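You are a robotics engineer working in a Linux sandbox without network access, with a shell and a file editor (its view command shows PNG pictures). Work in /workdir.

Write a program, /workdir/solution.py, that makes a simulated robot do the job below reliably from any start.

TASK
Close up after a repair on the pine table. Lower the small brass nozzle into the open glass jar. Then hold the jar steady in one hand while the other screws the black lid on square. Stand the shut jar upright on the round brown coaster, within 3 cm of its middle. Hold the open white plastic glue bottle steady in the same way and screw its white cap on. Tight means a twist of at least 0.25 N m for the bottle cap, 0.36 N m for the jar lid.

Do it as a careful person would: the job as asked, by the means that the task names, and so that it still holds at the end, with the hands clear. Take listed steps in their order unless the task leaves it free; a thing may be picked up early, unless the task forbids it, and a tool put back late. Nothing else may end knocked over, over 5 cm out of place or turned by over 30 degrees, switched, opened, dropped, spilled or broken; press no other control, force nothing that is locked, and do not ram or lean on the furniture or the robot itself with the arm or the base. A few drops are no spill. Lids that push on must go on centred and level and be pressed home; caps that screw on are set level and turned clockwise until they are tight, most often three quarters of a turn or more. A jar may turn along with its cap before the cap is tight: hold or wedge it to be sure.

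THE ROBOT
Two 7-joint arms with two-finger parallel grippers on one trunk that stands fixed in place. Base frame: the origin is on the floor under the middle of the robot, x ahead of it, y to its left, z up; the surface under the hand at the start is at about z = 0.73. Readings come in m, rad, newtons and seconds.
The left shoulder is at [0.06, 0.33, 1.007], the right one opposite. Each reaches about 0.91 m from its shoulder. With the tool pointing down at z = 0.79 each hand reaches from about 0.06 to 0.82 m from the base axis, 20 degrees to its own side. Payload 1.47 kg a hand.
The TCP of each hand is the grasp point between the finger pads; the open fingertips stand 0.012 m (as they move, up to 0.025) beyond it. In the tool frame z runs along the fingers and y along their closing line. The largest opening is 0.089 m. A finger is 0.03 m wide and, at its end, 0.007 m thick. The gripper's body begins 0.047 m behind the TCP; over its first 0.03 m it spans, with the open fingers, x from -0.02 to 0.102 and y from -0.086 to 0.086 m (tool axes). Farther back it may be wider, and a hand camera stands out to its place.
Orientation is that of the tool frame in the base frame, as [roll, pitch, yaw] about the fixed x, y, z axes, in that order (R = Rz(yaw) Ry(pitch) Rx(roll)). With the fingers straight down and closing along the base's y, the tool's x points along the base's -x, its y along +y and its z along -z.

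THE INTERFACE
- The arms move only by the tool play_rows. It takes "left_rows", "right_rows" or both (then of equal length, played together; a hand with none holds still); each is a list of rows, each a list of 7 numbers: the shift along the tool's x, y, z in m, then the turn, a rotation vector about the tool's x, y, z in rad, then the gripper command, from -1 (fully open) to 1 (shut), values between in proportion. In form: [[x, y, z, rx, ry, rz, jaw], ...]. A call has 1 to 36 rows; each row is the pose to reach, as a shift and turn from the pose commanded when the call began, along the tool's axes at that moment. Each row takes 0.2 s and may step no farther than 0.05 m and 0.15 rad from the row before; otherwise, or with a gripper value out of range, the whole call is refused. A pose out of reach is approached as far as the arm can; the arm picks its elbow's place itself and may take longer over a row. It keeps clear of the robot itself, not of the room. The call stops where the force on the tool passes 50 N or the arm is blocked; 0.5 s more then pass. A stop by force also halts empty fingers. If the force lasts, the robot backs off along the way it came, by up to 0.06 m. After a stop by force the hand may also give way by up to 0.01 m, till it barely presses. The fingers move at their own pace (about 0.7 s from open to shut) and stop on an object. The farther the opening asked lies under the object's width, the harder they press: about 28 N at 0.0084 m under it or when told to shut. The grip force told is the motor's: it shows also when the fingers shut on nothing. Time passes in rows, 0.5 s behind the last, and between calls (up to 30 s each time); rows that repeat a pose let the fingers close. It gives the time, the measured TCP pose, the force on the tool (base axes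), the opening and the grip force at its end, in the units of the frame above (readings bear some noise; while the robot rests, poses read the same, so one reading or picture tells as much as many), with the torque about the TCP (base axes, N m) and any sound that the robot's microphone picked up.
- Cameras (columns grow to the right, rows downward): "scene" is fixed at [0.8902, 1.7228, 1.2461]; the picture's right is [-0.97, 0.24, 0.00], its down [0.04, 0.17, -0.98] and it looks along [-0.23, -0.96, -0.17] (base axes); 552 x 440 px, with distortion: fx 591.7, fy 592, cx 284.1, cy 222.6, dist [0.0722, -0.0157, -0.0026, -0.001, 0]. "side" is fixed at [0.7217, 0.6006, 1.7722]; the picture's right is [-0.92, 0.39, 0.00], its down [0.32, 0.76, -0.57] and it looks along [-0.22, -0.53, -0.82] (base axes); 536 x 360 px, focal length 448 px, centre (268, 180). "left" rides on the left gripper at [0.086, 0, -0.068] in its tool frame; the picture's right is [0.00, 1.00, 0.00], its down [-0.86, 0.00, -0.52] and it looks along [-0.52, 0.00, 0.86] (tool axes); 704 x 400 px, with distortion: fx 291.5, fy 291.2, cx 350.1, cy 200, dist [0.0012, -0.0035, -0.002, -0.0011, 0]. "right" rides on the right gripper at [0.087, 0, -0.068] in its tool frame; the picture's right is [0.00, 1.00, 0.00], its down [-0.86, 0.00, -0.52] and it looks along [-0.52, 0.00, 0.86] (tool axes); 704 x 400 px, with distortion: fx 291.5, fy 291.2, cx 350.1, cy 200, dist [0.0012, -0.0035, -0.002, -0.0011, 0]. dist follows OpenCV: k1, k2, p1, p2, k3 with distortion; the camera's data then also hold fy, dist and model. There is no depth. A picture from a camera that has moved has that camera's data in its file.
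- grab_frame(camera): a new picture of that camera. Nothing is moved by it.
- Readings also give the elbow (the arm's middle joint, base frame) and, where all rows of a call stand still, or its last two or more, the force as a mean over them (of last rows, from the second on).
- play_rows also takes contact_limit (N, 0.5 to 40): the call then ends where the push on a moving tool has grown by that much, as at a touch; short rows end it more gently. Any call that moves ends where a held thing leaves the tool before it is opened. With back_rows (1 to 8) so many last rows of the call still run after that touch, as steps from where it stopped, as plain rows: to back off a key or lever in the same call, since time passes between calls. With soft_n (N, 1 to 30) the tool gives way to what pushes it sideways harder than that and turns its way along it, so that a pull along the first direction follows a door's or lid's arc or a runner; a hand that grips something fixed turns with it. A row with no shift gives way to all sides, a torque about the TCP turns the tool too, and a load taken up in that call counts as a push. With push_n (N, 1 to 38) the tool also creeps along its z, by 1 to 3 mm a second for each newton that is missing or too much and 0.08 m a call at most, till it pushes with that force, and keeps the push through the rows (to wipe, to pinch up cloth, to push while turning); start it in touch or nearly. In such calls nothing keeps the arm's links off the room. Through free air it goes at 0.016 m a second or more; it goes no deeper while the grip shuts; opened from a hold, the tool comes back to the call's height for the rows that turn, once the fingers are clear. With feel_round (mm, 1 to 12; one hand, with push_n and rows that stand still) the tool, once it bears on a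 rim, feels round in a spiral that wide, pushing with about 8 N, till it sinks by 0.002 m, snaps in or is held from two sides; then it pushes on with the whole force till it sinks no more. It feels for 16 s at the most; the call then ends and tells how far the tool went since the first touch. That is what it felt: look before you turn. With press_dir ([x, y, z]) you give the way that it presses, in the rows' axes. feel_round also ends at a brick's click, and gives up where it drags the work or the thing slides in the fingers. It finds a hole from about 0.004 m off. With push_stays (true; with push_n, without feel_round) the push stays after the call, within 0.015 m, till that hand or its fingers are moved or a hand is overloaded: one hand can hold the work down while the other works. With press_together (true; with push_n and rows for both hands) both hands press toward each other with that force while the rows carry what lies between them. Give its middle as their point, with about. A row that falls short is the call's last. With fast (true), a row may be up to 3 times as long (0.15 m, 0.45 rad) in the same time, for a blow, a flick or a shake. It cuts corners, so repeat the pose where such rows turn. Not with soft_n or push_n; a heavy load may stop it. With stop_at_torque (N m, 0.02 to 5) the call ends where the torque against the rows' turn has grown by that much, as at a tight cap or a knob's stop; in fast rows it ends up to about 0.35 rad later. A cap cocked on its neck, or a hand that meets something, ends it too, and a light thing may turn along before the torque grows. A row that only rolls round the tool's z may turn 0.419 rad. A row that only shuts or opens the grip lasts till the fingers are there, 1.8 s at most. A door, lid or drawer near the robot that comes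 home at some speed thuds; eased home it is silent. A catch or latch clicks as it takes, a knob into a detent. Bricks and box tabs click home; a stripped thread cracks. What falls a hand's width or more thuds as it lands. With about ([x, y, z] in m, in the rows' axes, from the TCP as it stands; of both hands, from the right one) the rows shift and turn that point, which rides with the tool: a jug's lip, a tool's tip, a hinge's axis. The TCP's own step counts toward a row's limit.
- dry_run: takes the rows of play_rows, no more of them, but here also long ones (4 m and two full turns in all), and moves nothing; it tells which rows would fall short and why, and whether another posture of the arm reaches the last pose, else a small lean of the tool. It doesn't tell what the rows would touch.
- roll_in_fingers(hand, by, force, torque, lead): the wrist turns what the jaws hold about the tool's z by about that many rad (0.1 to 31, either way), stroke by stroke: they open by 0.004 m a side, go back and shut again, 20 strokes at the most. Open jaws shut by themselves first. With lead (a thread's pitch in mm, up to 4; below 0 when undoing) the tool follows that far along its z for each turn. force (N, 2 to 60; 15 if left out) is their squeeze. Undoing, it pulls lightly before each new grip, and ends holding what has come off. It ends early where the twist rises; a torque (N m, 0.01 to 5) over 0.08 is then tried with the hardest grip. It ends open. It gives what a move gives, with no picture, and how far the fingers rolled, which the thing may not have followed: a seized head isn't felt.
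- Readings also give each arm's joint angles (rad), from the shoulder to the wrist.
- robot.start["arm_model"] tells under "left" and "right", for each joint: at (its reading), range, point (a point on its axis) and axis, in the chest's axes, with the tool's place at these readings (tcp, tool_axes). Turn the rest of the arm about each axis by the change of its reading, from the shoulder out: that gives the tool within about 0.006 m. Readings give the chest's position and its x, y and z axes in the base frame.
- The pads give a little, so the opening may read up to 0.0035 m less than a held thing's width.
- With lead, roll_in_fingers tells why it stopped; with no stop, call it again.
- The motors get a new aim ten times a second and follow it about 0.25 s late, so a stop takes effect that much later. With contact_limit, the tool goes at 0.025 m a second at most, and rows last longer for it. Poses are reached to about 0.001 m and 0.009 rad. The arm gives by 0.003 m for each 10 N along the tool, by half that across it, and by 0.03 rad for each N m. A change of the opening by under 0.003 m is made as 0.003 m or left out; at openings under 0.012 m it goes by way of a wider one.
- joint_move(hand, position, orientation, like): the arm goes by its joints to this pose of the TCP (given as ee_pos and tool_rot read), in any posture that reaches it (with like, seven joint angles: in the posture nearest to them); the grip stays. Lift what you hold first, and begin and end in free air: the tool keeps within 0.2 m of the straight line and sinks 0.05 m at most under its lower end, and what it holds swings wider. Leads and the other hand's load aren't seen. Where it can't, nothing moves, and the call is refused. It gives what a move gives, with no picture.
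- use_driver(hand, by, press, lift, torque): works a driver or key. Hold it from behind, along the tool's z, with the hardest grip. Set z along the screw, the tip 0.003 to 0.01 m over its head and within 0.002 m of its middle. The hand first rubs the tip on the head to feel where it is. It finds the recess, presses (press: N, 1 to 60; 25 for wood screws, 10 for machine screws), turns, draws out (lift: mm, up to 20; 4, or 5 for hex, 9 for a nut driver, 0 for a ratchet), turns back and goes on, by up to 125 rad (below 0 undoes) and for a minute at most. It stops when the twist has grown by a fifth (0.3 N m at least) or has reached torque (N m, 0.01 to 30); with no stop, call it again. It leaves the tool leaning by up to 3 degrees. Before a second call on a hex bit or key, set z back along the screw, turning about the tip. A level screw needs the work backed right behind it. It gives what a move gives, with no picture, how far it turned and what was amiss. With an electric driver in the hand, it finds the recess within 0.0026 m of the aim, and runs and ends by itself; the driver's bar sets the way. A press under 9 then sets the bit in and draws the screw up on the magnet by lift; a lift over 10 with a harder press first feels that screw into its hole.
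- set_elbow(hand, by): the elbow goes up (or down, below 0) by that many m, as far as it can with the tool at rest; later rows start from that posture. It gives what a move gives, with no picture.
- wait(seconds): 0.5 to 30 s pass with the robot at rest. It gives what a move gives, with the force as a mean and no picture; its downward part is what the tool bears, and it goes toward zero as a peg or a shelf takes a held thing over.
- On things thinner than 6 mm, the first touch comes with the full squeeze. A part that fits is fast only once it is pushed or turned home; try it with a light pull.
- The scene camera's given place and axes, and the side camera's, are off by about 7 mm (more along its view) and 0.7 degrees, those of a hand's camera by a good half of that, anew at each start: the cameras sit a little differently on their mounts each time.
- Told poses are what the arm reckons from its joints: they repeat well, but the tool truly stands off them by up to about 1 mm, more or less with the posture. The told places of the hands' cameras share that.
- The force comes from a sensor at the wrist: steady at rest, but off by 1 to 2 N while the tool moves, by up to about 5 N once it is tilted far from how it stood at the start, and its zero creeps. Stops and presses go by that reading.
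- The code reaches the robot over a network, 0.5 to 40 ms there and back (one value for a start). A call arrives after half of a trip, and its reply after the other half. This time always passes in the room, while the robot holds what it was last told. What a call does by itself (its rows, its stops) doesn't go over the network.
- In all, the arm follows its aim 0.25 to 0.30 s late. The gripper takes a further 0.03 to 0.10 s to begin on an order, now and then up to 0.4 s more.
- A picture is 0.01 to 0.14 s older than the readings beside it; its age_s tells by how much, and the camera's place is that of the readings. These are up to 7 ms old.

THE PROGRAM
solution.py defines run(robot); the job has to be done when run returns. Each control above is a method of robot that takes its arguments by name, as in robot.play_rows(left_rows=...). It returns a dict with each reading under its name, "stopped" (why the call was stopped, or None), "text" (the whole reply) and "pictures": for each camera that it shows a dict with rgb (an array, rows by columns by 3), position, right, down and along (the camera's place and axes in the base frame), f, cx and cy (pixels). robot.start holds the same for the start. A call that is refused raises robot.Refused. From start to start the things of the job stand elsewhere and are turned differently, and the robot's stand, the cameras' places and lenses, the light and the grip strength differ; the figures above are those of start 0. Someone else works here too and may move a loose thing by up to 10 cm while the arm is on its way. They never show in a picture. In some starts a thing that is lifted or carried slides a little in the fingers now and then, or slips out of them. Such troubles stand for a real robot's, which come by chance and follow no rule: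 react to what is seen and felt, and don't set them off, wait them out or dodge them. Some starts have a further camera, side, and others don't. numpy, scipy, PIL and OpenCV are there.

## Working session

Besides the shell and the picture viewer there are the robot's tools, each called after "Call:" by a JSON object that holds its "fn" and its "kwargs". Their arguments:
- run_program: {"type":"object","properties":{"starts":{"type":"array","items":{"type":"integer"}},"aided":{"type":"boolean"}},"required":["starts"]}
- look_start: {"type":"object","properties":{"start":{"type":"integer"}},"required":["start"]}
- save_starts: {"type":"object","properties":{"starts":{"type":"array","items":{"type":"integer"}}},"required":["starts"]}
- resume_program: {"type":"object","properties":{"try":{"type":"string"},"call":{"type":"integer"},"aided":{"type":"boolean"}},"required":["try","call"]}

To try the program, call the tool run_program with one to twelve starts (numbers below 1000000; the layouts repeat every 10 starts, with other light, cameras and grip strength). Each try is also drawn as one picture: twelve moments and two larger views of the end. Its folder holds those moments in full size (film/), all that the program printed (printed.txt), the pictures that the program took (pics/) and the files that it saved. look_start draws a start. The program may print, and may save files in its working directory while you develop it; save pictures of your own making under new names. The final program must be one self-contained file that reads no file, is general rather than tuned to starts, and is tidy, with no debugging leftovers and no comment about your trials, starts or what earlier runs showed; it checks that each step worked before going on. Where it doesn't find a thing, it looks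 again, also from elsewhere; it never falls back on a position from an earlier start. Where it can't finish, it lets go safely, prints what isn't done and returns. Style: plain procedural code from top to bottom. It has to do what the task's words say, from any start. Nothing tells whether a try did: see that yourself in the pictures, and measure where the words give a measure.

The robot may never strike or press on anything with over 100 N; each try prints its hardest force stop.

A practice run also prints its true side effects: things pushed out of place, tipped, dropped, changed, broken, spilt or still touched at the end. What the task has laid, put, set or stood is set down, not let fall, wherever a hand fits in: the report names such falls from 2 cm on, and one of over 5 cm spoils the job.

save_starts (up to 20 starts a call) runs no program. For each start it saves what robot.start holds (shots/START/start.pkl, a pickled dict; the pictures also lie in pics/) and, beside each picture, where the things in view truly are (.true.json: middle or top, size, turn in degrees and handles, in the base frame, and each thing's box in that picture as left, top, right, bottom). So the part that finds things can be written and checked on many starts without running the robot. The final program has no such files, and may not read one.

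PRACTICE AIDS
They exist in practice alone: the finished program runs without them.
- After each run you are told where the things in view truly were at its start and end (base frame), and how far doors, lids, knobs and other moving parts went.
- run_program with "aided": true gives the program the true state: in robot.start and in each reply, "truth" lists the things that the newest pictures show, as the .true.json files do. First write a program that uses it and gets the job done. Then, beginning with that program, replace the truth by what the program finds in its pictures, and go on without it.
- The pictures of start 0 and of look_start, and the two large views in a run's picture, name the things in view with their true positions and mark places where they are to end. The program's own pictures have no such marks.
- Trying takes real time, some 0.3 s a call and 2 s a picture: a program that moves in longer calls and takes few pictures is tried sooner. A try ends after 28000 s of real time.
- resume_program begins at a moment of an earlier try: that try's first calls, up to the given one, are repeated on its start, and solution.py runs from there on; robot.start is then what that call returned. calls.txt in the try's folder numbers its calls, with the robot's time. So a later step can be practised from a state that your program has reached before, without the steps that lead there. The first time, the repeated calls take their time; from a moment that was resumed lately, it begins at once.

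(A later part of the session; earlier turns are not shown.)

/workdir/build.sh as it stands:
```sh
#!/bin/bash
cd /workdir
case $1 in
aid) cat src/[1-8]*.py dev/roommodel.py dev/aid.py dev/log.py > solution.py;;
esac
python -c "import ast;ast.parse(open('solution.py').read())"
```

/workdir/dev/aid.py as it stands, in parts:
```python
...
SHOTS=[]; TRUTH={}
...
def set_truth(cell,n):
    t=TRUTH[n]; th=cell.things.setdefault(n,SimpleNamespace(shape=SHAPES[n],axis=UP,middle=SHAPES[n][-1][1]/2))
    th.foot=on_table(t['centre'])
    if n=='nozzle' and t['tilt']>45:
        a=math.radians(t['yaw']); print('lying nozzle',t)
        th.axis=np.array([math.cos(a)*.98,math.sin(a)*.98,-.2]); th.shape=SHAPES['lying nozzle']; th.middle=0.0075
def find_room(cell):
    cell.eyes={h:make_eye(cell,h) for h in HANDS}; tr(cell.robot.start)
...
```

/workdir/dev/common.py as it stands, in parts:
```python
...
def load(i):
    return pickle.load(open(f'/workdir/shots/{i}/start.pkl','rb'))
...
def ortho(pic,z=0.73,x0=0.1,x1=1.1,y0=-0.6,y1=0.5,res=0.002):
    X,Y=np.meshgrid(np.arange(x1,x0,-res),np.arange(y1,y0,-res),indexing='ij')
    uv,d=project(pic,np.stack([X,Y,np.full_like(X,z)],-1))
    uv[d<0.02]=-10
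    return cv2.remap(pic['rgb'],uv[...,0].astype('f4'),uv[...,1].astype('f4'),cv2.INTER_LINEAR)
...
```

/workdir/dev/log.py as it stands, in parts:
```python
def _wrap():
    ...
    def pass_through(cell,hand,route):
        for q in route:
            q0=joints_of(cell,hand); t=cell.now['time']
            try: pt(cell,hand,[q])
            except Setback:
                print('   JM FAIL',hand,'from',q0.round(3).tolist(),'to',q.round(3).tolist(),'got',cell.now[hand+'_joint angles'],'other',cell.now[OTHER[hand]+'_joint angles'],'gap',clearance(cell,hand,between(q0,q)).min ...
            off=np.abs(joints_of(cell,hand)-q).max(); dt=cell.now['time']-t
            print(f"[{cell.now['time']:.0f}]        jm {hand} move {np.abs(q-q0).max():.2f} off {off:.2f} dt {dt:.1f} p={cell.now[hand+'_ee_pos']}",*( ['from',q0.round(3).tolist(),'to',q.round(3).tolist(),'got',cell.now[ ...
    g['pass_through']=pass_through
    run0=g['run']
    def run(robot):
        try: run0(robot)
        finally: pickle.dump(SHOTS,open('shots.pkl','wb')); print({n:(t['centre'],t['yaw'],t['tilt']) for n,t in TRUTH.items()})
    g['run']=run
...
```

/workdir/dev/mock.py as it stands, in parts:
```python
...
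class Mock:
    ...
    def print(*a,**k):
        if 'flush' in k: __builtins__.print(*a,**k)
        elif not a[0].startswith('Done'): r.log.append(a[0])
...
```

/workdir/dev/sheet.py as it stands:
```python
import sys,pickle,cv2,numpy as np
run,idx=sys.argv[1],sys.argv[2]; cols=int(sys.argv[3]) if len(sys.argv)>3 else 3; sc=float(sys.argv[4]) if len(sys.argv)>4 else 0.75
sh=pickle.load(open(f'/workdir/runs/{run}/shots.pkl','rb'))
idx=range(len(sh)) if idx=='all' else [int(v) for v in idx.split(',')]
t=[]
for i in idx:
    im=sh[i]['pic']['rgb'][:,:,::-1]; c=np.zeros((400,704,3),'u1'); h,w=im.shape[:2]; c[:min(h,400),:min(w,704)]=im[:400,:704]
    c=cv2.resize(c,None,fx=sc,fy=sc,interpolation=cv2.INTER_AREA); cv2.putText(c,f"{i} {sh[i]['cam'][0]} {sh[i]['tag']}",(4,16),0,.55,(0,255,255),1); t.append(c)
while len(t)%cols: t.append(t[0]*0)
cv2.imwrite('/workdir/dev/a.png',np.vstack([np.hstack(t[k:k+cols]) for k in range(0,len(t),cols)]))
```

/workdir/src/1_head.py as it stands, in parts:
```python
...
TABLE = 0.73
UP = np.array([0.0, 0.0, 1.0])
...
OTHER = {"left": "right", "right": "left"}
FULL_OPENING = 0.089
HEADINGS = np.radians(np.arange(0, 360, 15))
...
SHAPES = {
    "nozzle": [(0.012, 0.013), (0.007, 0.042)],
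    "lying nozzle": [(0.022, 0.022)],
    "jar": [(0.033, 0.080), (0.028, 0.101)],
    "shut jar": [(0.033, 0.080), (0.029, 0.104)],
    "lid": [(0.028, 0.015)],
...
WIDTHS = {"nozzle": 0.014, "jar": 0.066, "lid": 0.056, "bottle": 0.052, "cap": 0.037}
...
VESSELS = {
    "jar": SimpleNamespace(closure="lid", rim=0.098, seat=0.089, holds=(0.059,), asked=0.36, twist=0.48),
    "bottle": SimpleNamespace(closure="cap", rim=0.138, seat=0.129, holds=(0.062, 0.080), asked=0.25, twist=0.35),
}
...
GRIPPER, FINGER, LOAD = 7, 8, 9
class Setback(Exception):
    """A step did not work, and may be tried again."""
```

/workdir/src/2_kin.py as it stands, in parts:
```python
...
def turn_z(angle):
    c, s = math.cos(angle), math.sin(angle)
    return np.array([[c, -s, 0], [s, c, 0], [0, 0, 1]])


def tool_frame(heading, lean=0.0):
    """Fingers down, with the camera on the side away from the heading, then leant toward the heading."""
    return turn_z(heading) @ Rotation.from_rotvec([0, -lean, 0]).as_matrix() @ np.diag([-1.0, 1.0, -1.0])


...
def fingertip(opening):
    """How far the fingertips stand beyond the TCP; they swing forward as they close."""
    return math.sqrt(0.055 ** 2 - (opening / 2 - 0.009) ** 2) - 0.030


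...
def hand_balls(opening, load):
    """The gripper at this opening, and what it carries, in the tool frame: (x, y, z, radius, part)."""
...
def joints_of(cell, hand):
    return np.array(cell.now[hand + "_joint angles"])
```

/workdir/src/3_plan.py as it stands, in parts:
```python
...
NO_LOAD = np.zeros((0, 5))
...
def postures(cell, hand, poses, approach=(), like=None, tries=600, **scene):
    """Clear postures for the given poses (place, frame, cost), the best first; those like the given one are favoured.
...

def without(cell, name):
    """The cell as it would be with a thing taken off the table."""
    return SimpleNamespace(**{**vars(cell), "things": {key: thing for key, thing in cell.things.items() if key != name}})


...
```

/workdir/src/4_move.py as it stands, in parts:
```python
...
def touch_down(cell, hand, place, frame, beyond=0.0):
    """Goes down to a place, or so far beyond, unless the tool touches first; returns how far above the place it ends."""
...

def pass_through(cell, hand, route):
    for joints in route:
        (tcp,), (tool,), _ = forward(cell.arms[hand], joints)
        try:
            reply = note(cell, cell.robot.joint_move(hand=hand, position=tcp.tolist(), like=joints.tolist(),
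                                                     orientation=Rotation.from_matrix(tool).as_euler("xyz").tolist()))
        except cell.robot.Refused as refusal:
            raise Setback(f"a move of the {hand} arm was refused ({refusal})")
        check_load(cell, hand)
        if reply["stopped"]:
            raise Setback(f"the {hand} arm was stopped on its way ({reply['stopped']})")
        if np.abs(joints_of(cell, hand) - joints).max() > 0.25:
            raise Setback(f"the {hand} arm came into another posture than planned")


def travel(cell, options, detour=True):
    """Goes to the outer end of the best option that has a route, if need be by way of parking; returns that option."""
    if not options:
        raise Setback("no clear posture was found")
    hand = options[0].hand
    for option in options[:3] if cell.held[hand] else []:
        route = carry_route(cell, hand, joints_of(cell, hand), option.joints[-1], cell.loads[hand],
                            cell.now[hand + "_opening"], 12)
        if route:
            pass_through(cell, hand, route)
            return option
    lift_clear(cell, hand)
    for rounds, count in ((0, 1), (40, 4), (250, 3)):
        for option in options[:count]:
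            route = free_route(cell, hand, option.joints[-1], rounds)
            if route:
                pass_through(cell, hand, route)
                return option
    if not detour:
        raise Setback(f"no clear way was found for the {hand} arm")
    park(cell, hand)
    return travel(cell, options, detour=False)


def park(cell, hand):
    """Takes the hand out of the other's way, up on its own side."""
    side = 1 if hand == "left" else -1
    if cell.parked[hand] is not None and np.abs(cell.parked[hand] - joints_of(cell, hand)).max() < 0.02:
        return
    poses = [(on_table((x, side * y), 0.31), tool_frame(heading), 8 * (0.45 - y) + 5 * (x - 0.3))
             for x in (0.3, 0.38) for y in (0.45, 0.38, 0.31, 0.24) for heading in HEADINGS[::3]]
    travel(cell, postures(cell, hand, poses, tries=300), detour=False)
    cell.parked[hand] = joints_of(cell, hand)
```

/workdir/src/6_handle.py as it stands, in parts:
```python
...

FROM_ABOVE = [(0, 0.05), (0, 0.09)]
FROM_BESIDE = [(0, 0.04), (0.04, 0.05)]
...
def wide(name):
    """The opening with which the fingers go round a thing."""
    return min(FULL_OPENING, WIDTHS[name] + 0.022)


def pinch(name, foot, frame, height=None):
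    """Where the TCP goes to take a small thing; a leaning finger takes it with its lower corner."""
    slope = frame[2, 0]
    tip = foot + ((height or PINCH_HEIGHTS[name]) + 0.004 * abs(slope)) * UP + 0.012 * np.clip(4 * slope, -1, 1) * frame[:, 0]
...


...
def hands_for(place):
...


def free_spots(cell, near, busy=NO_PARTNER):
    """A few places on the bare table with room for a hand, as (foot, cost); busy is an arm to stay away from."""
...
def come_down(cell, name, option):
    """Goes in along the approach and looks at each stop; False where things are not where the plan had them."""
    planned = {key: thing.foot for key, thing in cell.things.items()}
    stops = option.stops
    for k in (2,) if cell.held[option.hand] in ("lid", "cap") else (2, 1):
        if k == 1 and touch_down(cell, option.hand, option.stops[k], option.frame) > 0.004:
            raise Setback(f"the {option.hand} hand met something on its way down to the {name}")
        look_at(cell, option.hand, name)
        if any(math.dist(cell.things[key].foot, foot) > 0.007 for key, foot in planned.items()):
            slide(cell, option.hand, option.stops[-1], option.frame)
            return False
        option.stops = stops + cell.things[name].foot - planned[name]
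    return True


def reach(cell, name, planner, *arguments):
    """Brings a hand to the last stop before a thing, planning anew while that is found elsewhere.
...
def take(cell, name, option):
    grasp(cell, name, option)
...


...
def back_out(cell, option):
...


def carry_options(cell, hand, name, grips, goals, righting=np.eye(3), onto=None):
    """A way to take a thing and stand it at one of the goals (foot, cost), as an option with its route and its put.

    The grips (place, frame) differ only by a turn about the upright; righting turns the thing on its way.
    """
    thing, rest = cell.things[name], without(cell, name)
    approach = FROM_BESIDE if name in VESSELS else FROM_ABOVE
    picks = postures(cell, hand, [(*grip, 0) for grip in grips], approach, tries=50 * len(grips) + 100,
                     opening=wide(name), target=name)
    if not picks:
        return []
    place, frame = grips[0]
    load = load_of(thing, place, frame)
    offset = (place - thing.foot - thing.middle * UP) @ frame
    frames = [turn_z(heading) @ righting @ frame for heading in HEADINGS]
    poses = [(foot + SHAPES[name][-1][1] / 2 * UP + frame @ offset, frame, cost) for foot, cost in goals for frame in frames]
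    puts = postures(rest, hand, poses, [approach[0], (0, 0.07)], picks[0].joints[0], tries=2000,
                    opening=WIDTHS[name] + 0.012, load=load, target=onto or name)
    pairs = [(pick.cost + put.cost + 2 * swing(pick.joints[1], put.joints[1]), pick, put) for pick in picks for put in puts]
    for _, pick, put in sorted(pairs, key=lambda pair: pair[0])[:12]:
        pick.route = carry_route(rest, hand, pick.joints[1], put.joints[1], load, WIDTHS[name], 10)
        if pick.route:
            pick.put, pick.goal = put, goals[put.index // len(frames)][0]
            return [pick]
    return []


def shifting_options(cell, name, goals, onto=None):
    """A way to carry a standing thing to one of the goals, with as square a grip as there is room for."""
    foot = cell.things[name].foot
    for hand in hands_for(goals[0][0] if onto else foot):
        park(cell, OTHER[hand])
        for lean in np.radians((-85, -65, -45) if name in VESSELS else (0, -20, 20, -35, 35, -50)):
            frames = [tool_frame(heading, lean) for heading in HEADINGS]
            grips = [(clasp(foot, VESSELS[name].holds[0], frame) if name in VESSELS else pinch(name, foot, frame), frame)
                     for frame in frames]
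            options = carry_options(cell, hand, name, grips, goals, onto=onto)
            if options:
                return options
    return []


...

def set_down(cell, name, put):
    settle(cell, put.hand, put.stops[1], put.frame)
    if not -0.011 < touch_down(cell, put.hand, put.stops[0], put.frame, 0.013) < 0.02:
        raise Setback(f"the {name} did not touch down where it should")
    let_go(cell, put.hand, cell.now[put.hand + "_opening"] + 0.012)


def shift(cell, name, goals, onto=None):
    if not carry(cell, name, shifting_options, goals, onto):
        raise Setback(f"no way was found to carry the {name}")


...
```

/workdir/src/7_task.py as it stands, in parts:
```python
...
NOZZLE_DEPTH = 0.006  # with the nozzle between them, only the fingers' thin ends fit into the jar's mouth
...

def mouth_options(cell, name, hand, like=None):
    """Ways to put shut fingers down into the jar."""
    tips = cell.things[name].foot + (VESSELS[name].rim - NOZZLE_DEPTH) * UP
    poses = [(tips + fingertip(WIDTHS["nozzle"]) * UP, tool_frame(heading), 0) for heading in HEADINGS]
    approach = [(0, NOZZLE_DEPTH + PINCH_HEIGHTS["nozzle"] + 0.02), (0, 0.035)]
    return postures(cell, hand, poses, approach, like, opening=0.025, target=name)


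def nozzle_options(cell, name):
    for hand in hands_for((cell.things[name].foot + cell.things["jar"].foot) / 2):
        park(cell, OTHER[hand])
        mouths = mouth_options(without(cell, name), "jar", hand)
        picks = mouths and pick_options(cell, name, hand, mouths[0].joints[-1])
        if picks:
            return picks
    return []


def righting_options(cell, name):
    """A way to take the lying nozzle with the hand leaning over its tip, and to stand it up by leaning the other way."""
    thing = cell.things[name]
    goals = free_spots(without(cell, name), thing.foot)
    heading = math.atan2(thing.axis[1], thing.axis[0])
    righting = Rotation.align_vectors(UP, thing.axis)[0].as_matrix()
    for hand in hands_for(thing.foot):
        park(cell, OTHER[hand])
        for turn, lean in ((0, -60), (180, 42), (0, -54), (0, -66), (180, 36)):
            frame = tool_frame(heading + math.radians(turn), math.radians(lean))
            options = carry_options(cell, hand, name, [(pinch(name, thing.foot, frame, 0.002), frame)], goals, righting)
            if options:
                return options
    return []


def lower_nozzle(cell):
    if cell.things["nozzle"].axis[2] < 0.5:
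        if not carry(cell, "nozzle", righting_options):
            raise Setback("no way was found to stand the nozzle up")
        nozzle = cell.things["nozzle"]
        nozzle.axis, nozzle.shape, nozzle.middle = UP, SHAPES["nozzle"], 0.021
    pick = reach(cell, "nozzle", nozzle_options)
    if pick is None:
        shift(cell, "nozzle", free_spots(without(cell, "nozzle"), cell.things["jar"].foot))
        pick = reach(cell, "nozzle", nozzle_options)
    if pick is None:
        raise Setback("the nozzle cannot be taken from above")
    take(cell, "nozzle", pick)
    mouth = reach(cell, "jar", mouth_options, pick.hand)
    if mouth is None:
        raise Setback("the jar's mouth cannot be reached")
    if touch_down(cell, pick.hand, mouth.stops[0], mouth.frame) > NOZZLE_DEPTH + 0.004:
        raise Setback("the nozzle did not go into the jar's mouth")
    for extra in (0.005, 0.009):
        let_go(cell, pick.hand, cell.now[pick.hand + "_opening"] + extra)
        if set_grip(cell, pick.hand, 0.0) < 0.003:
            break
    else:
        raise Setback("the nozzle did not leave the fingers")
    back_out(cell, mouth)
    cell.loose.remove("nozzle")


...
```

```bash
cd /workdir; cut -c1-600 runs/010_start1/printed.txt | grep -A1 "JM FAIL\|got\|refus" | head -40; cat dev/mock.py dev/mockeyes.py; ls runs/011_start1 runs/011_start1/pics | head -60
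```

```text
Setback: a move of the right arm was refused (it found no way there; nothing moved).
[303] lift_clear right ->  cpu 0.0 p=[0.4392, -0.1847, 1.0475] F=[-0.3, -0.8, -0.5] Tz=-0.01 o=0.0884 
"""Kinematic mock: python dev/mock.py first last [jitter]"""
import sys,time,glob,traceback; sys.path.insert(0,'/workdir/dev')
from common import load,truth
for f in sorted(glob.glob('/workdir/src/[1-8]*.py')): exec(compile(open(f).read(),f,'exec'))
exec(compile(open('/workdir/dev/mockeyes.py').read(),'mockeyes','exec'))
np.set_printoptions(precision=3,suppress=True,linewidth=200)
LAP={0:(.705,-.037),1:(.655,-.037),2:(.655,-.037),3:(.605,-.087),4:(.655,-.037),5:(.605,-.037),6:(.655,-.037),7:(.705,-.037),8:(.655,-.037),9:(.705,-.087)}
class Mock:
    class Refused(Exception): pass
    def __init__(s,i,jitter):
        s.start=load(i%20); s.lap=LAP[i%10]; T={**truth(i%10),**truth(i%10+10)}
        s.feet={n:on_table(T[n]['centre']) for n in ('jar','bottle','lid','cap','nozzle','coaster')}
        s.room=make_room_model(np.array([s.lap[0]-0.055,s.lap[1]+0.02]),0,np.array(s.lap),0)
        rng=np.random.default_rng(i); s.moved=None
        for n in rng.permutation(list(s.feet))[:jitter]:
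            for _ in range(200):
                a=rng.uniform(0,6.3); p=s.feet[n]+rng.uniform(.05,.1)*np.array([math.cos(a),math.sin(a),0])
                if footing(s,p)>SHAPES[n][0][0]+0.005 and all(math.dist(p,f)>SHAPES[n][0][0]+SHAPES[m][0][0]+0.02 for m,f in s.feet.items() if m!=n): s.feet[n]=p; s.moved=(s.moved or [])+[(str(n),p[:2])]; break
        s.arms={h:make_arm(s.start,h) for h in HANDS}; s.q={h:np.array(s.start[h+'_joint angles']) for h in HANDS}
        s.open={h:0.0888 for h in HANDS}; s.grab={h:None for h in HANDS}; s.t=0; s.calls=0; s.pics=0; s.turned={'lid':0,'cap':0}; s.tz={h:0 for h in HANDS}; s.log=[]
    def pose(s,h):
        (p,),(R,),_=forward(s.arms[h],s.q[h]); return p,R
    def reply(s,stopped=None):
        s.calls+=1; r=dict(stopped=stopped,time=s.t)
        for h in HANDS:
            p,R=s.pose(h); r.update({h+'_ee_pos':p.tolist(),h+'_tool_rot':Rotation.from_matrix(R).as_euler('xyz').tolist(),h+'_joint angles':s.q[h].tolist(),h+'_opening':s.open[h],
              h+'_gripper_force':28 if s.grab[h] else 0,h+'_ft_torque':[0,0,s.tz[h]],h+'_contact_force':[0,0,0]})
        return r
    def carry(s,h):
        if s.grab[h]:
            n,off=s.grab[h]; p,R=s.pose(h); new=p+R@off
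            if n=='jar':
                for m in ('lid','nozzle'):
                    if math.dist(s.feet[m][:2],s.feet[n][:2])<0.01: s.feet[m]=s.feet[m]+new-s.feet[n]
            s.feet[n]=new
    def floor(s,n):
        f=s.feet[n]; d=lambda m: math.dist(f[:2],s.feet[m][:2])
        if n=='jar' and d('coaster')<0.05: return TABLE+0.008
        if n=='lid' and d('jar')<0.01: return TABLE+0.089
        if n=='cap' and d('bottle')<0.01: return TABLE+0.129
        return TABLE
    def joint_move(s,hand,position,orientation,like):
        q,ok=inverse(s.arms[hand],np.array(position),Rotation.from_euler('xyz',orientation).as_matrix(),np.array(like))
        s.t+=1+np.abs(q[0]-s.q[hand]).max(); s.q[hand]=q[0]; s.carry(hand); return s.reply()
    def play_rows(s,left_rows=None,right_rows=None,contact_limit=None,stop_at_torque=None,push_n=None,feel_round=None):
        h='left' if left_rows else 'right'; rows=np.array(left_rows or right_rows); p,R=s.pose(h); stopped=None
        d=np.diff(np.vstack([np.zeros(7),rows]),axis=0)
        assert len(rows)<=36 and np.linalg.norm(d[:,:3],axis=1).max()<=0.05 and np.linalg.norm(d[:,3:6],axis=1).max()<=0.15,rows
        s.t+=0.5+max(0.2*len(rows),np.linalg.norm(rows[-1,:3])/0.025 if contact_limit else 0)
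        w=(1-rows[-1,6])/2*0.089; row=rows[-1].copy()
        if s.grab[h] and w>s.open[h]:
            n=s.grab[h][0]; s.grab[h]=None; s.tz[h]=0
            if s.feet[n][2]-s.floor(n)>0.003 and n!='nozzle': s.log.append(f'{n} fell')
            s.feet[n][2]=s.floor(n)
        if not s.grab[h]:
            if w<s.open[h]:
                for n in (('jar','bottle') if abs(R[2,2])<0.8 and p[2]>TABLE+0.05 else ())+('lid','cap','nozzle'):
                    tip=p+R[:,2]*0.01; f=s.feet[n]
                    if math.dist(tip[:2],f[:2])<0.025 and f[2]<tip[2]<f[2]+SHAPES[n][-1][1]+0.022 and w<WIDTHS[n]<s.open[h]: s.grab[h]=(n,(f-p)@R); w=WIDTHS[n]; break
            s.open[h]=w
        if s.grab[h] and s.grab[h][0] in s.turned and row[5]>0.01 and s.floor(s.grab[h][0])>TABLE:
            n=s.grab[h][0]
            if stop_at_torque and s.turned[n]+row[5]>4.6: row[5]=max(0.02,4.6-s.turned[n]); stopped='torque'
            s.turned[n]+=row[5]; s.tz[h]=max(0.04,1.4*(s.turned[n]-4.45))
        goal=p+R@row[:3]
        if s.grab[h] and goal[2]<p[2]:
            n=s.grab[h][0]; sink=s.floor(n)-(s.feet[n][2]+goal[2]-p[2])
            if sink>0: goal[2]+=sink; stopped='contact' if contact_limit else None
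        track,good=follow(s.arms[h],s.q[h],goal[None],(R@Rotation.from_rotvec(row[3:6]).as_matrix())[None])
        if not good[0,-1]: s.log.append('follow failed')
        s.q[h]=track[0,-1]; s.carry(h); return s.reply(stopped)
if __name__=='__main__':
    a,b=int(sys.argv[1]),int(sys.argv[2]); jitter=int(sys.argv[3]) if len(sys.argv)>3 else 0
    _carry=carry
    def carry(cell,name,*x,**k):
        cell.robot.log.append('carry '+name); return _carry(cell,name,*x,**k)
    _screw=screw
    def screw(cell,name,turn):
        R=pose_of(cell,OTHER[turn.hand])[1]
        cell.robot.log.append(f'{name}: {turn.hand} screws, stroke {turn.stroke:.2f}, hold heading {math.degrees(math.atan2(R[1,2],R[0,2])):.0f}'); return _screw(cell,name,turn)
    def print(*a,**k):
        if 'flush' in k: __builtins__.print(*a,**k)
        elif not a[0].startswith('Done'): r.log.append(a[0])
    for i in range(a,b+1):
        r=Mock(i,jitter); t=time.time()
        try: run(r); end='end'
        except Setback as e: end='SETBACK '+str(e)+' @'+' '.join(f.name for f in traceback.extract_tb(e.__traceback__)[2:])
        ok=math.dist(r.feet['jar'][:2],r.feet['coaster'][:2])<0.03 and min(r.turned.values())>4.6 and math.dist(r.feet['nozzle'][:2],r.feet['jar'][:2])<0.02
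        print(i,'OK ' if ok else 'BAD',end,f'sim {r.t:.0f}s calls {r.calls} pics {r.pics} cpu {time.time()-t:.0f}s',r.log,r.moved or '',flush=True)
def make_room_model(table_xy,table_turn,laptop_xy,laptop_turn):
    T,L=turn_z(table_turn),turn_z(laptop_turn); t,l=on_table(table_xy),on_table(laptop_xy); I=np.eye(3)
    laptop=(l,L,np.array([.13,.185,.019]))
    return SimpleNamespace(table=(t,T,np.array([.365,.45,0])),laptop=laptop,boxes=[(t+T@(0,-.45-.014-.5,0),T,np.array([2,.5,2])),(t+T@(.3+.5,0,0),T,np.array([.5,2,2])),laptop,
      (l+L@(.157,0,.135),L@Rotation.from_rotvec([0,0.23,0]).as_matrix(),np.array([.008,.185,.135])),
      (t+T@(.405,.43,0),T,np.array([.2,.25,.45])),
      (np.array([-0.04,0,0.64]),I,np.array([.2,.45,.1])),(np.array([-0.11,0,1.2]),I,np.array([.035,.035,.6]))])
def find_room(cell): cell.room=cell.robot.room
def survey(cell):
    for n in cell.loose:
        if n not in cell.held.values():
            cell.things[n]=SimpleNamespace(foot=cell.robot.feet[n]+cell.random.normal(0,.002,3)*(1,1,0),shape=cell.things[n].shape if n in cell.things else SHAPES[n],axis=UP,middle=SHAPES[n][-1][1]/2)
def look_at(cell,hand,name):
    cell.robot.pics+=1; cell.things[name].foot=cell.robot.feet[name].copy()
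runs/011_start1:
calls.txt
film
film.png
pics
printed.txt
shots.pkl
solution.py

runs/011_start1/pics:
000_left.json
000_left.png
000_right.json
000_right.png
000_scene.json
000_scene.png
000_side.json
000_side.png
002_left.json
002_left.png
006_right.json
006_right.png
008_right.json
008_right.png
013_left.json
013_left.png
016_left.json
016_left.png
018_left.json
018_left.png
022_right.json
022_right.png
025_right.json
025_right.png
028_right.json
028_right.png
031_right.json
031_right.png
035_right.json
035_right.png
053_left.json
053_left.png
057_right.json
057_right.png
059_right.json
059_right.png
065_left.json
065_left.png
069_right.json
069_right.png
071_right.json
071_right.png
079_left.json
079_left.png
082_left.json
082_left.png
117_right.json
117_right.png
122_right.json
122_right.png
```

```bash
cd /workdir; cat dev/tools.py; grep -n "got" runs/011_start1/printed.txt | cut -c1-330; grep -B6 "refus" runs/010_start1/printed.txt | cut -c1-200; tail -5 runs/010_start1/calls.txt | cut -c1-400; grep -n -i "refus" runs/010_start1/calls.txt | cut -c1-600
```

```text
import pickle, time
def dbg(cell,tag,*hands):
    r=cell.now
    for h in hands: print(f"[{r['time']:.0f}s] {tag} {h[0]} p={r[h+'_ee_pos']} F={r[h+'_contact_force']} T={r[h+'_ft_torque']} o={r[h+'_opening']} g={r[h+'_gripper_force']} stop={r['stopped']}")
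def snap(cell,cam,tag):
    r=cell.robot.grab_frame(camera=cam)
    cell.shots.append(dict(tag=tag,cam=cam,pic=r['pictures'][cam],truth=r.get('truth'),state={k:v for k,v in cell.now.items() if k not in('pictures','truth','arm_model','text')}))
    pickle.dump(cell.shots,open('shots.pkl','wb'))
    return r
NAMES={'spray nozzle':'nozzle','jar of fittings':'jar','coaster':'coaster','wood glue bottle':'bottle','bottle cap':'cap','jar lid':'lid'}
def tr(r): return {NAMES[t['name']]:t for t in r['truth'] if t['name'] in NAMES}
def true_room(lx,ly):
    I=np.eye(3); wall=ly-0.43-0.017; back=lx+0.33
    return SimpleNamespace(boxes=[(np.array([0.5,wall-0.5,1]),I,np.array([2,.5,2])),(np.array([back+.5-0.1,0,1]),I,np.array([.5,2,2])),
      (np.array([lx,ly,TABLE]),I,np.array([.13,.185,.019])),
      (np.array([lx+.125+.032,ly,TABLE+.135]),Rotation.from_rotvec([0,0.23,0]).as_matrix(),np.array([.008,.185,.135])),
      (np.array([lx+.35,ly+.45,TABLE]),I,np.array([.2,.25,.45])),
      (np.array([-0.04,0,0.64]),I,np.array([.2,.45,.1])),(np.array([-0.11,0,1.2]),I,np.array([.035,.035,.6]))])
def top_poses(foot,rise):
    return [(foot+rise*UP,tool_frame(a),0.0) for a in np.radians(np.arange(0,360,15))]

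def aided_cell(robot,lap):
    cell=SimpleNamespace(robot=robot,now=dict(robot.start),arms={h:make_arm(robot.start,h) for h in HANDS},loads={h:NO_LOAD for h in HANDS},
       grips={h:FULL_OPENING for h in HANDS},parked={h:None for h in HANDS},random=np.random.default_rng(0),room=true_room(*lap),shots=[])
    cell.things={n:SimpleNamespace(foot=on_table(t['centre']),shape=SHAPES[n]) for n,t in tr(robot.start).items()}
    return cell
def where(cell,cam,tag,*names):
    t=tr(snap(cell,cam,tag)); print('  ',tag,*[f"{n} {t[n]['centre']} yaw {t[n]['yaw']} tilt {t[n]['tilt']} z {t[n]['foot_top_z']}" for n in names if n in t]); return t
def resumed_cell(robot,lap):
    cell=SimpleNamespace(robot=robot,now=dict(robot.start),loads={h:NO_LOAD for h in HANDS},
       grips={h:FULL_OPENING for h in HANDS},parked={h:None for h in HANDS},random=np.random.default_rng(0),room=true_room(*lap),shots=[],things={})
    return cell
8:[23]        jm left move 2.09 off 0.15 dt 3.3 p=[0.3952, -0.0114, 0.9258] from [0.932, 0.194, -0.152, 1.927, 0.035, 1.023, 0.571] to [1.295, 0.084, -0.512, 2.077, 0.049, 0.991, 2.659] got [1.15, 0.077, -0.363, 2.08, 0.031, 0.99, 2.67]
103:   JM FAIL right from [-1.803, -1.492, 0.653, 2.388, 0.763, 2.073, 2.616] to [-1.702, -1.333, 0.691, 1.693, 0.67, 2.055, 1.827] got [-1.147, -0.833, 0.897, 1.756, 0.209, 1.766, 2.339] other [0.274, -0.836, 0.246, 2.66, -0.08, 0.82, 0.529] gap 0.035 ngles: [-1.147, -0.833, 0.897, 1.756, 0.209, 1.766, 2.339]
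122:[251]        jm right move 1.38 off 0.24 dt 2.7 p=[0.4388, -0.1851, 1.0479] from [-2.086, -1.449, 1.129, 1.484, 1.45, 1.478, 0.042] to [-1.802, -1.581, 0.881, 1.549, 0.884, 2.31, 1.417] got [-1.639, -1.346, 1.107, 1.588, 0.709, 2.117, 1.6]
[298]  lift_clear right ->  cpu 0.0 p=[0.7188, -0.2676, 1.0475] F=[-0.5, -0.9, -0.4] Tz=0.08 o=0.0884 
[300] survey  ->  cpu 0.7
[300]   lift_clear left ->  cpu 0.0 p=[0.3866, 0.163, 1.0474] F=[0.2, -0.4, 0.2] Tz=0.04 o=0.0887 
[303]   lift_clear right ->  cpu 0.0 p=[0.4392, -0.1847, 1.0475] F=[-0.3, -0.8, -0.5] Tz=-0.01 o=0.0884 
[303]  hold_options jar -> !! cpu 0.4
[303] reach jar hold_options -> !! cpu 0.4
Setback: a move of the right arm was refused (it found no way there; nothing moved).
175 343.0 s grab_frame
176 345.6 s joint_move
177 345.6 s grab_frame
178 347.4 s joint_move
179 349.5 s joint_move
```

```bash
cd /workdir; python - <<'E'
import pickle
sh=pickle.load(open('runs/011_start1/shots.pkl','rb'))
for i,s in enumerate(sh):
    t=s['truth']['nozzle']; print(i,s['tag'],s['cam'],t['centre'],t['yaw'],t['tilt'],s['pic']['position'].round(3))
E
python dev/sheet.py 011_start1 9,10,13,17,18,22,23,26 2 1.0
```

```text
0 survey left [0.336, -0.254, 0.751] 76.0 0 [0.419 0.182 1.15 ]
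1 survey right [0.336, -0.254, 0.751] 76.0 0 [ 0.753 -0.285  1.151]
2 survey right [0.336, -0.254, 0.751] 76.0 0 [ 0.417 -0.215  1.15 ]
3 calib left [0.336, -0.254, 0.751] 76.0 0 [ 0.33  -0.112  0.993]
4 calib left [0.336, -0.254, 0.751] 76.0 0 [ 0.507 -0.054  0.992]
5 calib left [0.336, -0.254, 0.751] 76.0 0 [0.367 0.07  0.993]
6 calib right [0.336, -0.254, 0.751] 76.0 0 [0.461 0.062 0.992]
7 calib right [0.336, -0.254, 0.751] 76.0 0 [0.304 0.016 0.992]
8 calib right [0.336, -0.254, 0.751] 76.0 0 [ 0.454 -0.129  0.992]
9 nozzle right [0.336, -0.254, 0.751] 76.0 0 [ 0.337 -0.34   0.985]
10 nozzle right [0.336, -0.254, 0.751] 76.0 0 [ 0.336 -0.34   0.895]
11 survey left [0.381, -0.265, 0.739] 79.0 101 [0.42  0.183 1.15 ]
12 survey right [0.381, -0.265, 0.739] 79.0 101 [ 0.753 -0.286  1.15 ]
13 survey right [0.381, -0.265, 0.739] 79.0 101 [ 0.422 -0.218  1.15 ]
14 survey left [0.381, -0.265, 0.739] 79.0 101 [0.42  0.183 1.149]
15 survey right [0.381, -0.265, 0.739] 79.0 101 [ 0.752 -0.285  1.15 ]
16 survey right [0.381, -0.265, 0.739] 79.0 101 [ 0.422 -0.217  1.151]
17 nozzle left [0.381, -0.265, 0.739] 79.0 101 [ 0.403 -0.15   0.893]
18 nozzle left [0.381, -0.265, 0.739] 79.0 101 [ 0.403 -0.15   0.803]
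19 nozzle right [0.368, -0.265, 0.739] -147.0 101 [ 0.358 -0.343  0.986]
20 nozzle right [0.368, -0.265, 0.739] -147.0 101 [ 0.346 -0.348  0.985]
21 nozzle right [0.368, -0.265, 0.739] -147.0 101 [ 0.345 -0.346  0.895]
22 survey left [0.356, -0.263, 0.739] -143.0 101 [0.42  0.182 1.149]
23 survey right [0.356, -0.263, 0.739] -143.0 101 [ 0.754 -0.284  1.15 ]
24 survey right [0.356, -0.263, 0.739] -143.0 101 [ 0.422 -0.218  1.15 ]
25 survey left [0.356, -0.263, 0.739] -143.0 101 [0.422 0.181 1.15 ]
26 survey right [0.356, -0.263, 0.739] -143.0 101 [ 0.753 -0.287  1.15 ]
27 survey right [0.356, -0.263, 0.739] -143.0 101 [ 0.42  -0.218  1.15 ]
28 survey left [0.356, -0.263, 0.739] -143.0 101 [0.421 0.182 1.149]
29 survey left [0.356, -0.263, 0.739] -143.0 101 [0.421 0.182 1.149]
30 survey right [0.356, -0.263, 0.739] -143.0 101 [ 0.753 -0.286  1.15 ]
31 survey right [0.356, -0.263, 0.739] -143.0 101 [ 0.419 -0.218  1.15 ]
32 survey left [0.356, -0.263, 0.739] -143.0 101 [0.42  0.181 1.149]
33 survey right [0.356, -0.263, 0.739] -143.0 101 [ 0.753 -0.286  1.15 ]
34 survey right [0.356, -0.263, 0.739] -143.0 101 [ 0.42  -0.218  1.151]
```

```bash
cd /workdir; python - <<'E'
import pickle,sys,cv2,numpy as np
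sys.path.insert(0,'dev')
from common import *
sh=pickle.load(open('runs/011_start1/shots.pkl','rb'))
t=[]
for i in (9,10,13,17,18,19,21,24):
    s=sh[i]; c=s['truth']['nozzle']['centre']
    im=ortho(s['pic'],z=0.738 if i>10 else 0.74,x0=c[0]-.04,x1=c[0]+.04,y0=c[1]-.04,y1=c[1]+.04,res=0.00025)[:320,:320,::-1].copy()
    cv2.putText(im,f"{i} yaw {s['truth']['nozzle']['yaw']}",(4,16),0,.55,(0,255,255),1); t.append(im)
cv2.imwrite('dev/a.png',np.vstack([np.hstack(t[:4]),np.hstack(t[4:])]))
E
```

```text
(no output)
```

View /workdir/dev/a.png

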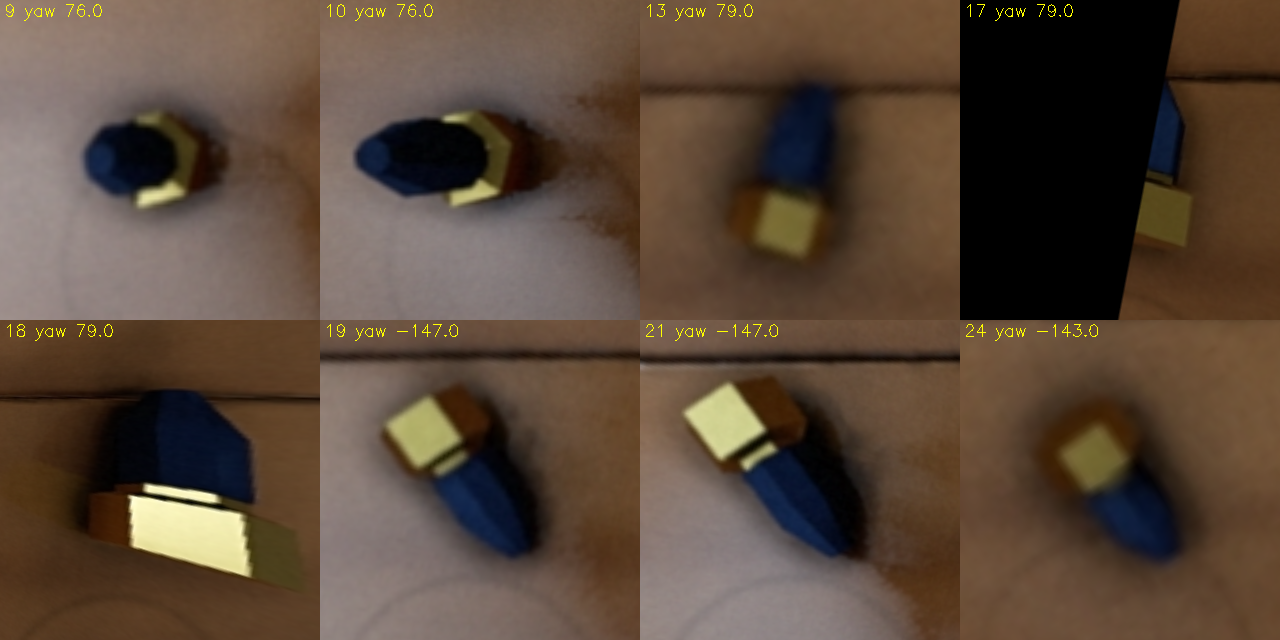

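```bash
cd /workdir; python - <<'E'
import re
def sub(f,a,b,n=1):
    s=open(f).read(); assert s.count(a)>=1,(f,a); open(f,'w').write(s.replace(a,b) if n==0 else s.replace(a,b,n))
# travel
sub('src/4_move.py','''def pass_through(cell, hand, route):
    for joints in route:''','''def pass_through(cell, hand, route):
    """Goes through the postures; False where the robot refuses one or takes another in its place."""
    for joints in route:''')
sub('src/4_move.py','''        except cell.robot.Refused as refusal:
            raise Setback(f"a move of the {hand} arm was refused ({refusal})")
''','''        except cell.robot.Refused:
            return False
''')
sub('src/4_move.py','''            raise Setback(f"the {hand} arm came into another posture than planned")
''','''            return False
    return True
''')
sub('src/4_move.py','''        if route:
            pass_through(cell, hand, route)
            return option
    lift_clear''','''        if route and pass_through(cell, hand, route):
            return option
    lift_clear''')
sub('src/4_move.py','''            if route:
                pass_through(cell, hand, route)
                return option''','''            if route and pass_through(cell, hand, route):
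                return option''')
sub('src/4_move.py','''    travel(cell, postures(cell, hand, poses, tries=300), detour=False)''','''    travel(cell, postures(cell, hand, poses, like=at_ease(cell, hand), tries=300), detour=False)''')
sub('src/3_plan.py','''def without(cell, name):''','''def at_ease(cell, hand):
    """The arm's posture at the start, with the wrist rolled as it is now."""
    return np.append(cell.robot.start[hand + "_joint angles"][:6], joints_of(cell, hand)[6])


def without(cell, name):''')
sub('src/5_see.py','''                    tries=300)''','''                    like=at_ease(cell, hand), tries=300)''')
sub('dev/roommodel.py','np.array([-0.11,0,1.2]),I,np.array([.035,.035,.6])','np.array([-0.06,0,1.2]),I,np.array([.12,.09,.6])')
sub('dev/mockeyes.py','np.array([-0.11,0,1.2]),I,np.array([.035,.035,.6])','np.array([-0.06,0,1.2]),I,np.array([.12,.09,.6])')
# handling
sub('src/6_handle.py','FROM_ABOVE = [(0, 0.05), (0, 0.09)]','FROM_ABOVE = [(0, 0.05), (0.11, 0.09)]')
sub('src/6_handle.py','return min(FULL_OPENING, WIDTHS[name] + 0.022)','return float(np.clip(WIDTHS[name] + 0.022, 0.044, FULL_OPENING))')
sub('src/6_handle.py','grips, goals, righting=np.eye(3), onto=None):','grips, goals, onto):')
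sub('src/6_handle.py','differ only by a turn about the upright; righting turns the thing on its way.','differ only by a turn about the upright.')
sub('src/6_handle.py','''    offset = (place - thing.foot - thing.middle * UP) @ frame
    frames = [turn_z(heading) @ righting @ frame for heading in HEADINGS]
    poses = [(foot + SHAPES[name][-1][1] / 2 * UP + frame @ offset, frame, cost) for foot, cost in goals for frame in frames]
''','''    poses = [(foot + turn_z(heading) @ (place - thing.foot), turn_z(heading) @ frame, cost)
             for foot, cost in goals for heading in HEADINGS]
''')
sub('src/6_handle.py','goals[put.index // len(frames)][0]','goals[put.index // len(HEADINGS)][0]')
sub('src/6_handle.py','grips, goals, onto=onto)','grips, goals, onto)')
s=open('src/6_handle.py').read()
a=s.index('def carry(cell'); b=s.index('def set_down'); s=s[:a]+s[b:]
s=s.replace('''    if not carry(cell, name, shifting_options, goals, onto):
        raise Setback(f"no way was found to carry the {name}")
''','''    """Takes a standing thing and sets it down at one of the goals."""
    thing = cell.things[name]
    pick = reach(cell, name, shifting_options, goals, onto)
    if pick is None:
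        raise Setback(f"no way was found to carry the {name}")
    take(cell, name, pick)
    if not pass_through(cell, pick.hand, pick.route):
        raise Setback(f"the {pick.hand} arm could not follow its way with the {name}")
    set_down(cell, name, pick.put)
    cell.things[name], thing.foot = thing, pick.goal
    back_out(cell, pick.put)
''')
open('src/6_handle.py','w').write(s)
s=open('src/7_task.py').read()
a=s.index('def mouth_options'); b=s.index('    if touch_down(cell, pick.hand, mouth.stops[0]')
s=s[:a]+'''def nozzle_grips(nozzle):
    """Sets of grips (place, frame, cost), each with the hand's pose at the jar's mouth as (offset from its middle, frame).

    A standing nozzle is taken by its stem. A lying one is taken by its base, and goes in tip first.
    """
    if nozzle.heading is None:
        yield ([(pinch("nozzle", nozzle.foot, tool_frame(heading)), tool_frame(heading), 0) for heading in HEADINGS],
               ((fingertip(WIDTHS["nozzle"]) - NOZZLE_DEPTH) * UP, tool_frame(0)))
        return
    base, tipping = nozzle.foot - turn_z(nozzle.heading) @ (0.014, 0, 0), Rotation.from_rotvec([0, 1.05, 0]).as_matrix()
    for turn, lean in np.radians([(180, -45), (0, 35), (180, -60), (180, -25), (0, 15), (180, 0), (0, 0)]):
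        frames = [(tool_frame(nozzle.heading + turn + askew, lean), 5 * abs(askew)) for askew in (0, -0.3, 0.3)]
        frame = tipping @ tool_frame(turn, lean)
        offset = tipping @ pinch("nozzle", np.array([-0.012, 0, -0.009]), tool_frame(turn, lean), 0.002)
        fingers = hand_balls(0.024, NO_LOAD)
        offset[2] = 0.002 - (fingers[:, :3] @ frame[2] - fingers[:, 3])[fingers[:, 4] == FINGER].min()
        yield [(pinch("nozzle", base, grip, 0.002), grip, cost) for grip, cost in frames], (offset, frame)


def mouth_options(cell, name, hand, hang):
    """Ways to hang the nozzle into the jar's mouth."""
    mouth = cell.things[name].foot + VESSELS[name].rim * UP
    poses = [(mouth + turn_z(heading) @ hang[0], turn_z(heading) @ hang[1], 0) for heading in HEADINGS]
    return postures(cell, hand, poses, [(0, 0.048), (0, 0.035)], opening=0.03, target=name)


def nozzle_options(cell, name):
    """Ways to take the nozzle with a hand that then reaches the jar's mouth."""
    for hand in hands_for((cell.things[name].foot + cell.things["jar"].foot) / 2):
        park(cell, OTHER[hand])
        for grips, hang in nozzle_grips(cell.things[name]):
            mouths = mouth_options(without(cell, name), "jar", hand, hang)
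            picks = mouths and postures(cell, hand, grips, FROM_ABOVE, mouths[0].joints[-1], opening=wide(name), target=name)
            for pick in picks:
                pick.hang = hang
            if picks:
                return picks
    return []


def lower_nozzle(cell):
    pick = reach(cell, "nozzle", nozzle_options)
    if pick is None and cell.things["nozzle"].heading is None:
        shift(cell, "nozzle", free_spots(without(cell, "nozzle"), cell.things["jar"].foot))
        pick = reach(cell, "nozzle", nozzle_options)
    if pick is None:
        raise Setback("no way was found to take the nozzle")
    take(cell, "nozzle", pick)
    mouth = reach(cell, "jar", mouth_options, pick.hand, pick.hang)
    if mouth is None:
        raise Setback("the jar's mouth cannot be reached")
'''+s[b:]
open('src/7_task.py','w').write(s)
sub('dev/aid.py','''SimpleNamespace(shape=SHAPES[n],axis=UP,middle=SHAPES[n][-1][1]/2))''','''SimpleNamespace(shape=SHAPES[n],heading=None))''')
sub('dev/aid.py','''        a=math.radians(t['yaw']); print('lying nozzle',t)
        th.axis=np.array([math.cos(a)*.98,math.sin(a)*.98,-.2]); th.shape=SHAPES['lying nozzle']; th.middle=0.0075
''','''        X,Y=np.meshgrid(*[np.arange(-.025,.025,.001)]*2); P=np.stack([X,Y,0*X],-1)+t['centre']; best=0
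        for s in SHOTS:
            if s['truth']['nozzle']['centre']!=t['centre']: continue
            p=s['pic']; d=P-p['position']; z=d@p['along']
            im=cv2.remap(p['rgb'],(d@p['right']/z*p['f']+p['cx']).astype('f4'),(d@p['down']/z*p['f']+p['cy']).astype('f4'),1).astype(float)
            blue=im[...,2]>1.5*im[...,0]+8
            if blue.sum()>80 and s['tag']=='survey': th.heading=math.atan2(Y[blue].mean(),X[blue].mean())
        th.shape=SHAPES['lying nozzle']; print('lying nozzle',t['centre'],th.heading)
''')
sub('dev/log.py',' righting_options',' nozzle_options')
sub('dev/log.py','''            try: pt(cell,hand,[q])
            except Setback:
                print(''','''            if not pt(cell,hand,[q]):
                print(''')
sub('dev/log.py',''',cell.now['text'][-200:]); raise''','''); return False''')
sub('dev/log.py','''    g['pass_through']=pass_through''','''        return True
    g['pass_through']=pass_through''')
sub('dev/mockeyes.py','axis=UP,middle=SHAPES[n][-1][1]/2','heading=cell.robot.lying if n=="nozzle" else None')
sub('dev/mock.py','rng=np.random.default_rng(i); s.moved=None','rng=np.random.default_rng(i); s.moved=None; s.lying=rng.uniform(0,6.3) if i>=100 else None')
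sub('dev/mock.py','''    _carry=carry
    def carry(cell,name,*x,**k):
        cell.robot.log.append('carry '+name); return _carry(cell,name,*x,**k)''','''    _carry=shift
    def shift(cell,name,*x,**k):
        cell.robot.log.append('carry '+name); return _carry(cell,name,*x,**k)''')
E
cat > dev/t5.py <<'E'
import sys; sys.argv=['x','0','-1']
exec(open('/workdir/dev/mock.py').read().split("if __name__")[0])
for grips,(off,frame) in nozzle_grips(SimpleNamespace(foot=np.array([.4,0,TABLE]),heading=0.0)):
    place,grip,_=grips[0]
    ends=[(np.array(e)+(.4,0,TABLE)-place)@grip for e in ((-.0205,0,.013),(.0205,0,.005))]
    print('pick',place,'base',off+frame@ends[0],'tip',off+frame@ends[1],'fingers',frame[:,2])
E
python dev/t5.py; (OMP_NUM_THREADS=1 timeout 560 python dev/mock.py 100 104 1 > /tmp/m1.txt 2>&1 & OMP_NUM_THREADS=1 timeout 560 python dev/mock.py 105 109 1 > /tmp/m2.txt 2>&1; wait); cat /tmp/m1.txt /tmp/m2.txt
```

```text
pick [0.377 0.    0.761] base [-0.006 -0.     0.018] tip [ 0.008  0.    -0.021] fingers [-0.262 -0.    -0.965]
pick [0.382 0.    0.762] base [-0.006  0.     0.023] tip [ 0.008  0.    -0.017] fingers [-0.425  0.    -0.905]
pick [0.37  0.    0.758] base [-0.006  0.     0.011] tip [ 0.008 -0.    -0.028] fingers [-0.003 -0.    -1.   ]
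pick [ 0.386 -0.     0.761] base [-0.006  0.     0.027] tip [ 0.008 -0.    -0.013] fingers [-0.576 -0.    -0.818]
pick [0.391 0.    0.76 ] base [-0.006  0.     0.031] tip [ 0.008  0.    -0.009] fingers [-0.709  0.    -0.705]
pick [0.386 0.    0.757] base [-0.006 -0.     0.026] tip [ 0.008 -0.    -0.014] fingers [-0.867  0.    -0.498]
pick [0.386 0.    0.757] base [-0.006  0.     0.026] tip [ 0.008  0.    -0.014] fingers [-0.867  0.    -0.498]
100 OK  end sim 253s calls 148 pics 16 cpu 44s ['jar: left screws, stroke 1.91, hold heading 135', 'carry jar', 'bottle: left screws, stroke 2.10, hold heading 15'] [('lid', array([0.469, 0.147]))]
101 OK  end sim 266s calls 153 pics 16 cpu 39s ['jar: left screws, stroke 1.34, hold heading 135', 'carry jar', 'bottle: left screws, stroke 2.10, hold heading 15'] [('coaster', array([ 0.767, -0.393]))]
102 OK  end sim 265s calls 153 pics 16 cpu 40s ['jar: left screws, stroke 1.91, hold heading 165', 'carry jar', 'bottle: left screws, stroke 2.10, hold heading 120'] [('coaster', array([ 0.836, -0.38 ]))]
103 OK  end sim 254s calls 151 pics 16 cpu 32s ['jar: right screws, stroke 1.34, hold heading -120', 'carry jar', 'bottle: right screws, stroke 2.10, hold heading -90'] [('lid', array([ 0.285, -0.088]))]
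104 OK  end sim 265s calls 155 pics 16 cpu 54s ['jar: right screws, stroke 1.53, hold heading -105', 'carry jar', 'bottle: left screws, stroke 2.10, hold heading 120'] [('coaster', array([ 0.758, -0.323]))]
105 OK  end sim 269s calls 151 pics 16 cpu 68s ['Setback: no way was found to take the nozzle.', 'Setback: no way was found to take the nozzle.', 'jar: left screws, stroke 1.91, hold heading 120', 'carry jar', 'bottle: left screws, stroke 2.10, hold heading 105'] [('nozzle', array([ 0.406, -0.14 ]))]
106 OK  end sim 248s calls 148 pics 16 cpu 47s ['jar: left screws, stroke 1.91, hold heading -30', 'carry jar', 'bottle: left screws, stroke 2.10, hold heading 15'] [('coaster', array([ 0.796, -0.303]))]
107 OK  end sim 264s calls 146 pics 16 cpu 50s ['jar: right screws, stroke 1.91, hold heading -90', 'carry jar', 'bottle: left screws, stroke 2.10, hold heading 120'] [('lid', array([0.453, 0.113]))]
108 BAD end sim 128s calls 74 pics 9 cpu 81s ['jar: right screws, stroke 1.72, hold heading -105', 'carry jar', 'Setback: no way was found to carry the jar.', 'carry jar', 'Setback: no way was found to carry the jar.', 'carry jar', 'Setback: no way was found to carry the jar.', 'carry jar', 'Setback: no way was found to carry the jar.', 'carry jar', 'Setback: no way was found to carry the jar.', 'carry jar', 'Setback: no way was found to carry the jar.', 'carry jar', 'Setback: no way was found to carry the jar.', 'carry jar', 'Setback: no way was found to carry the jar.', 'Not done: stand the jar on the coaster.', 'Not done: screw the cap on the bottle.'] [('coaster', array([ 0.89 , -0.258]))]
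109 OK  end sim 247s calls 146 pics 16 cpu 54s ['jar: right screws, stroke 1.91, hold heading -30', 'carry jar', 'bottle: left screws, stroke 2.10, hold heading 105'] [('jar', array([ 0.409, -0.278]))]
```

```bash
cd /workdir; ./build.sh aid
```

```text
(no output)
```

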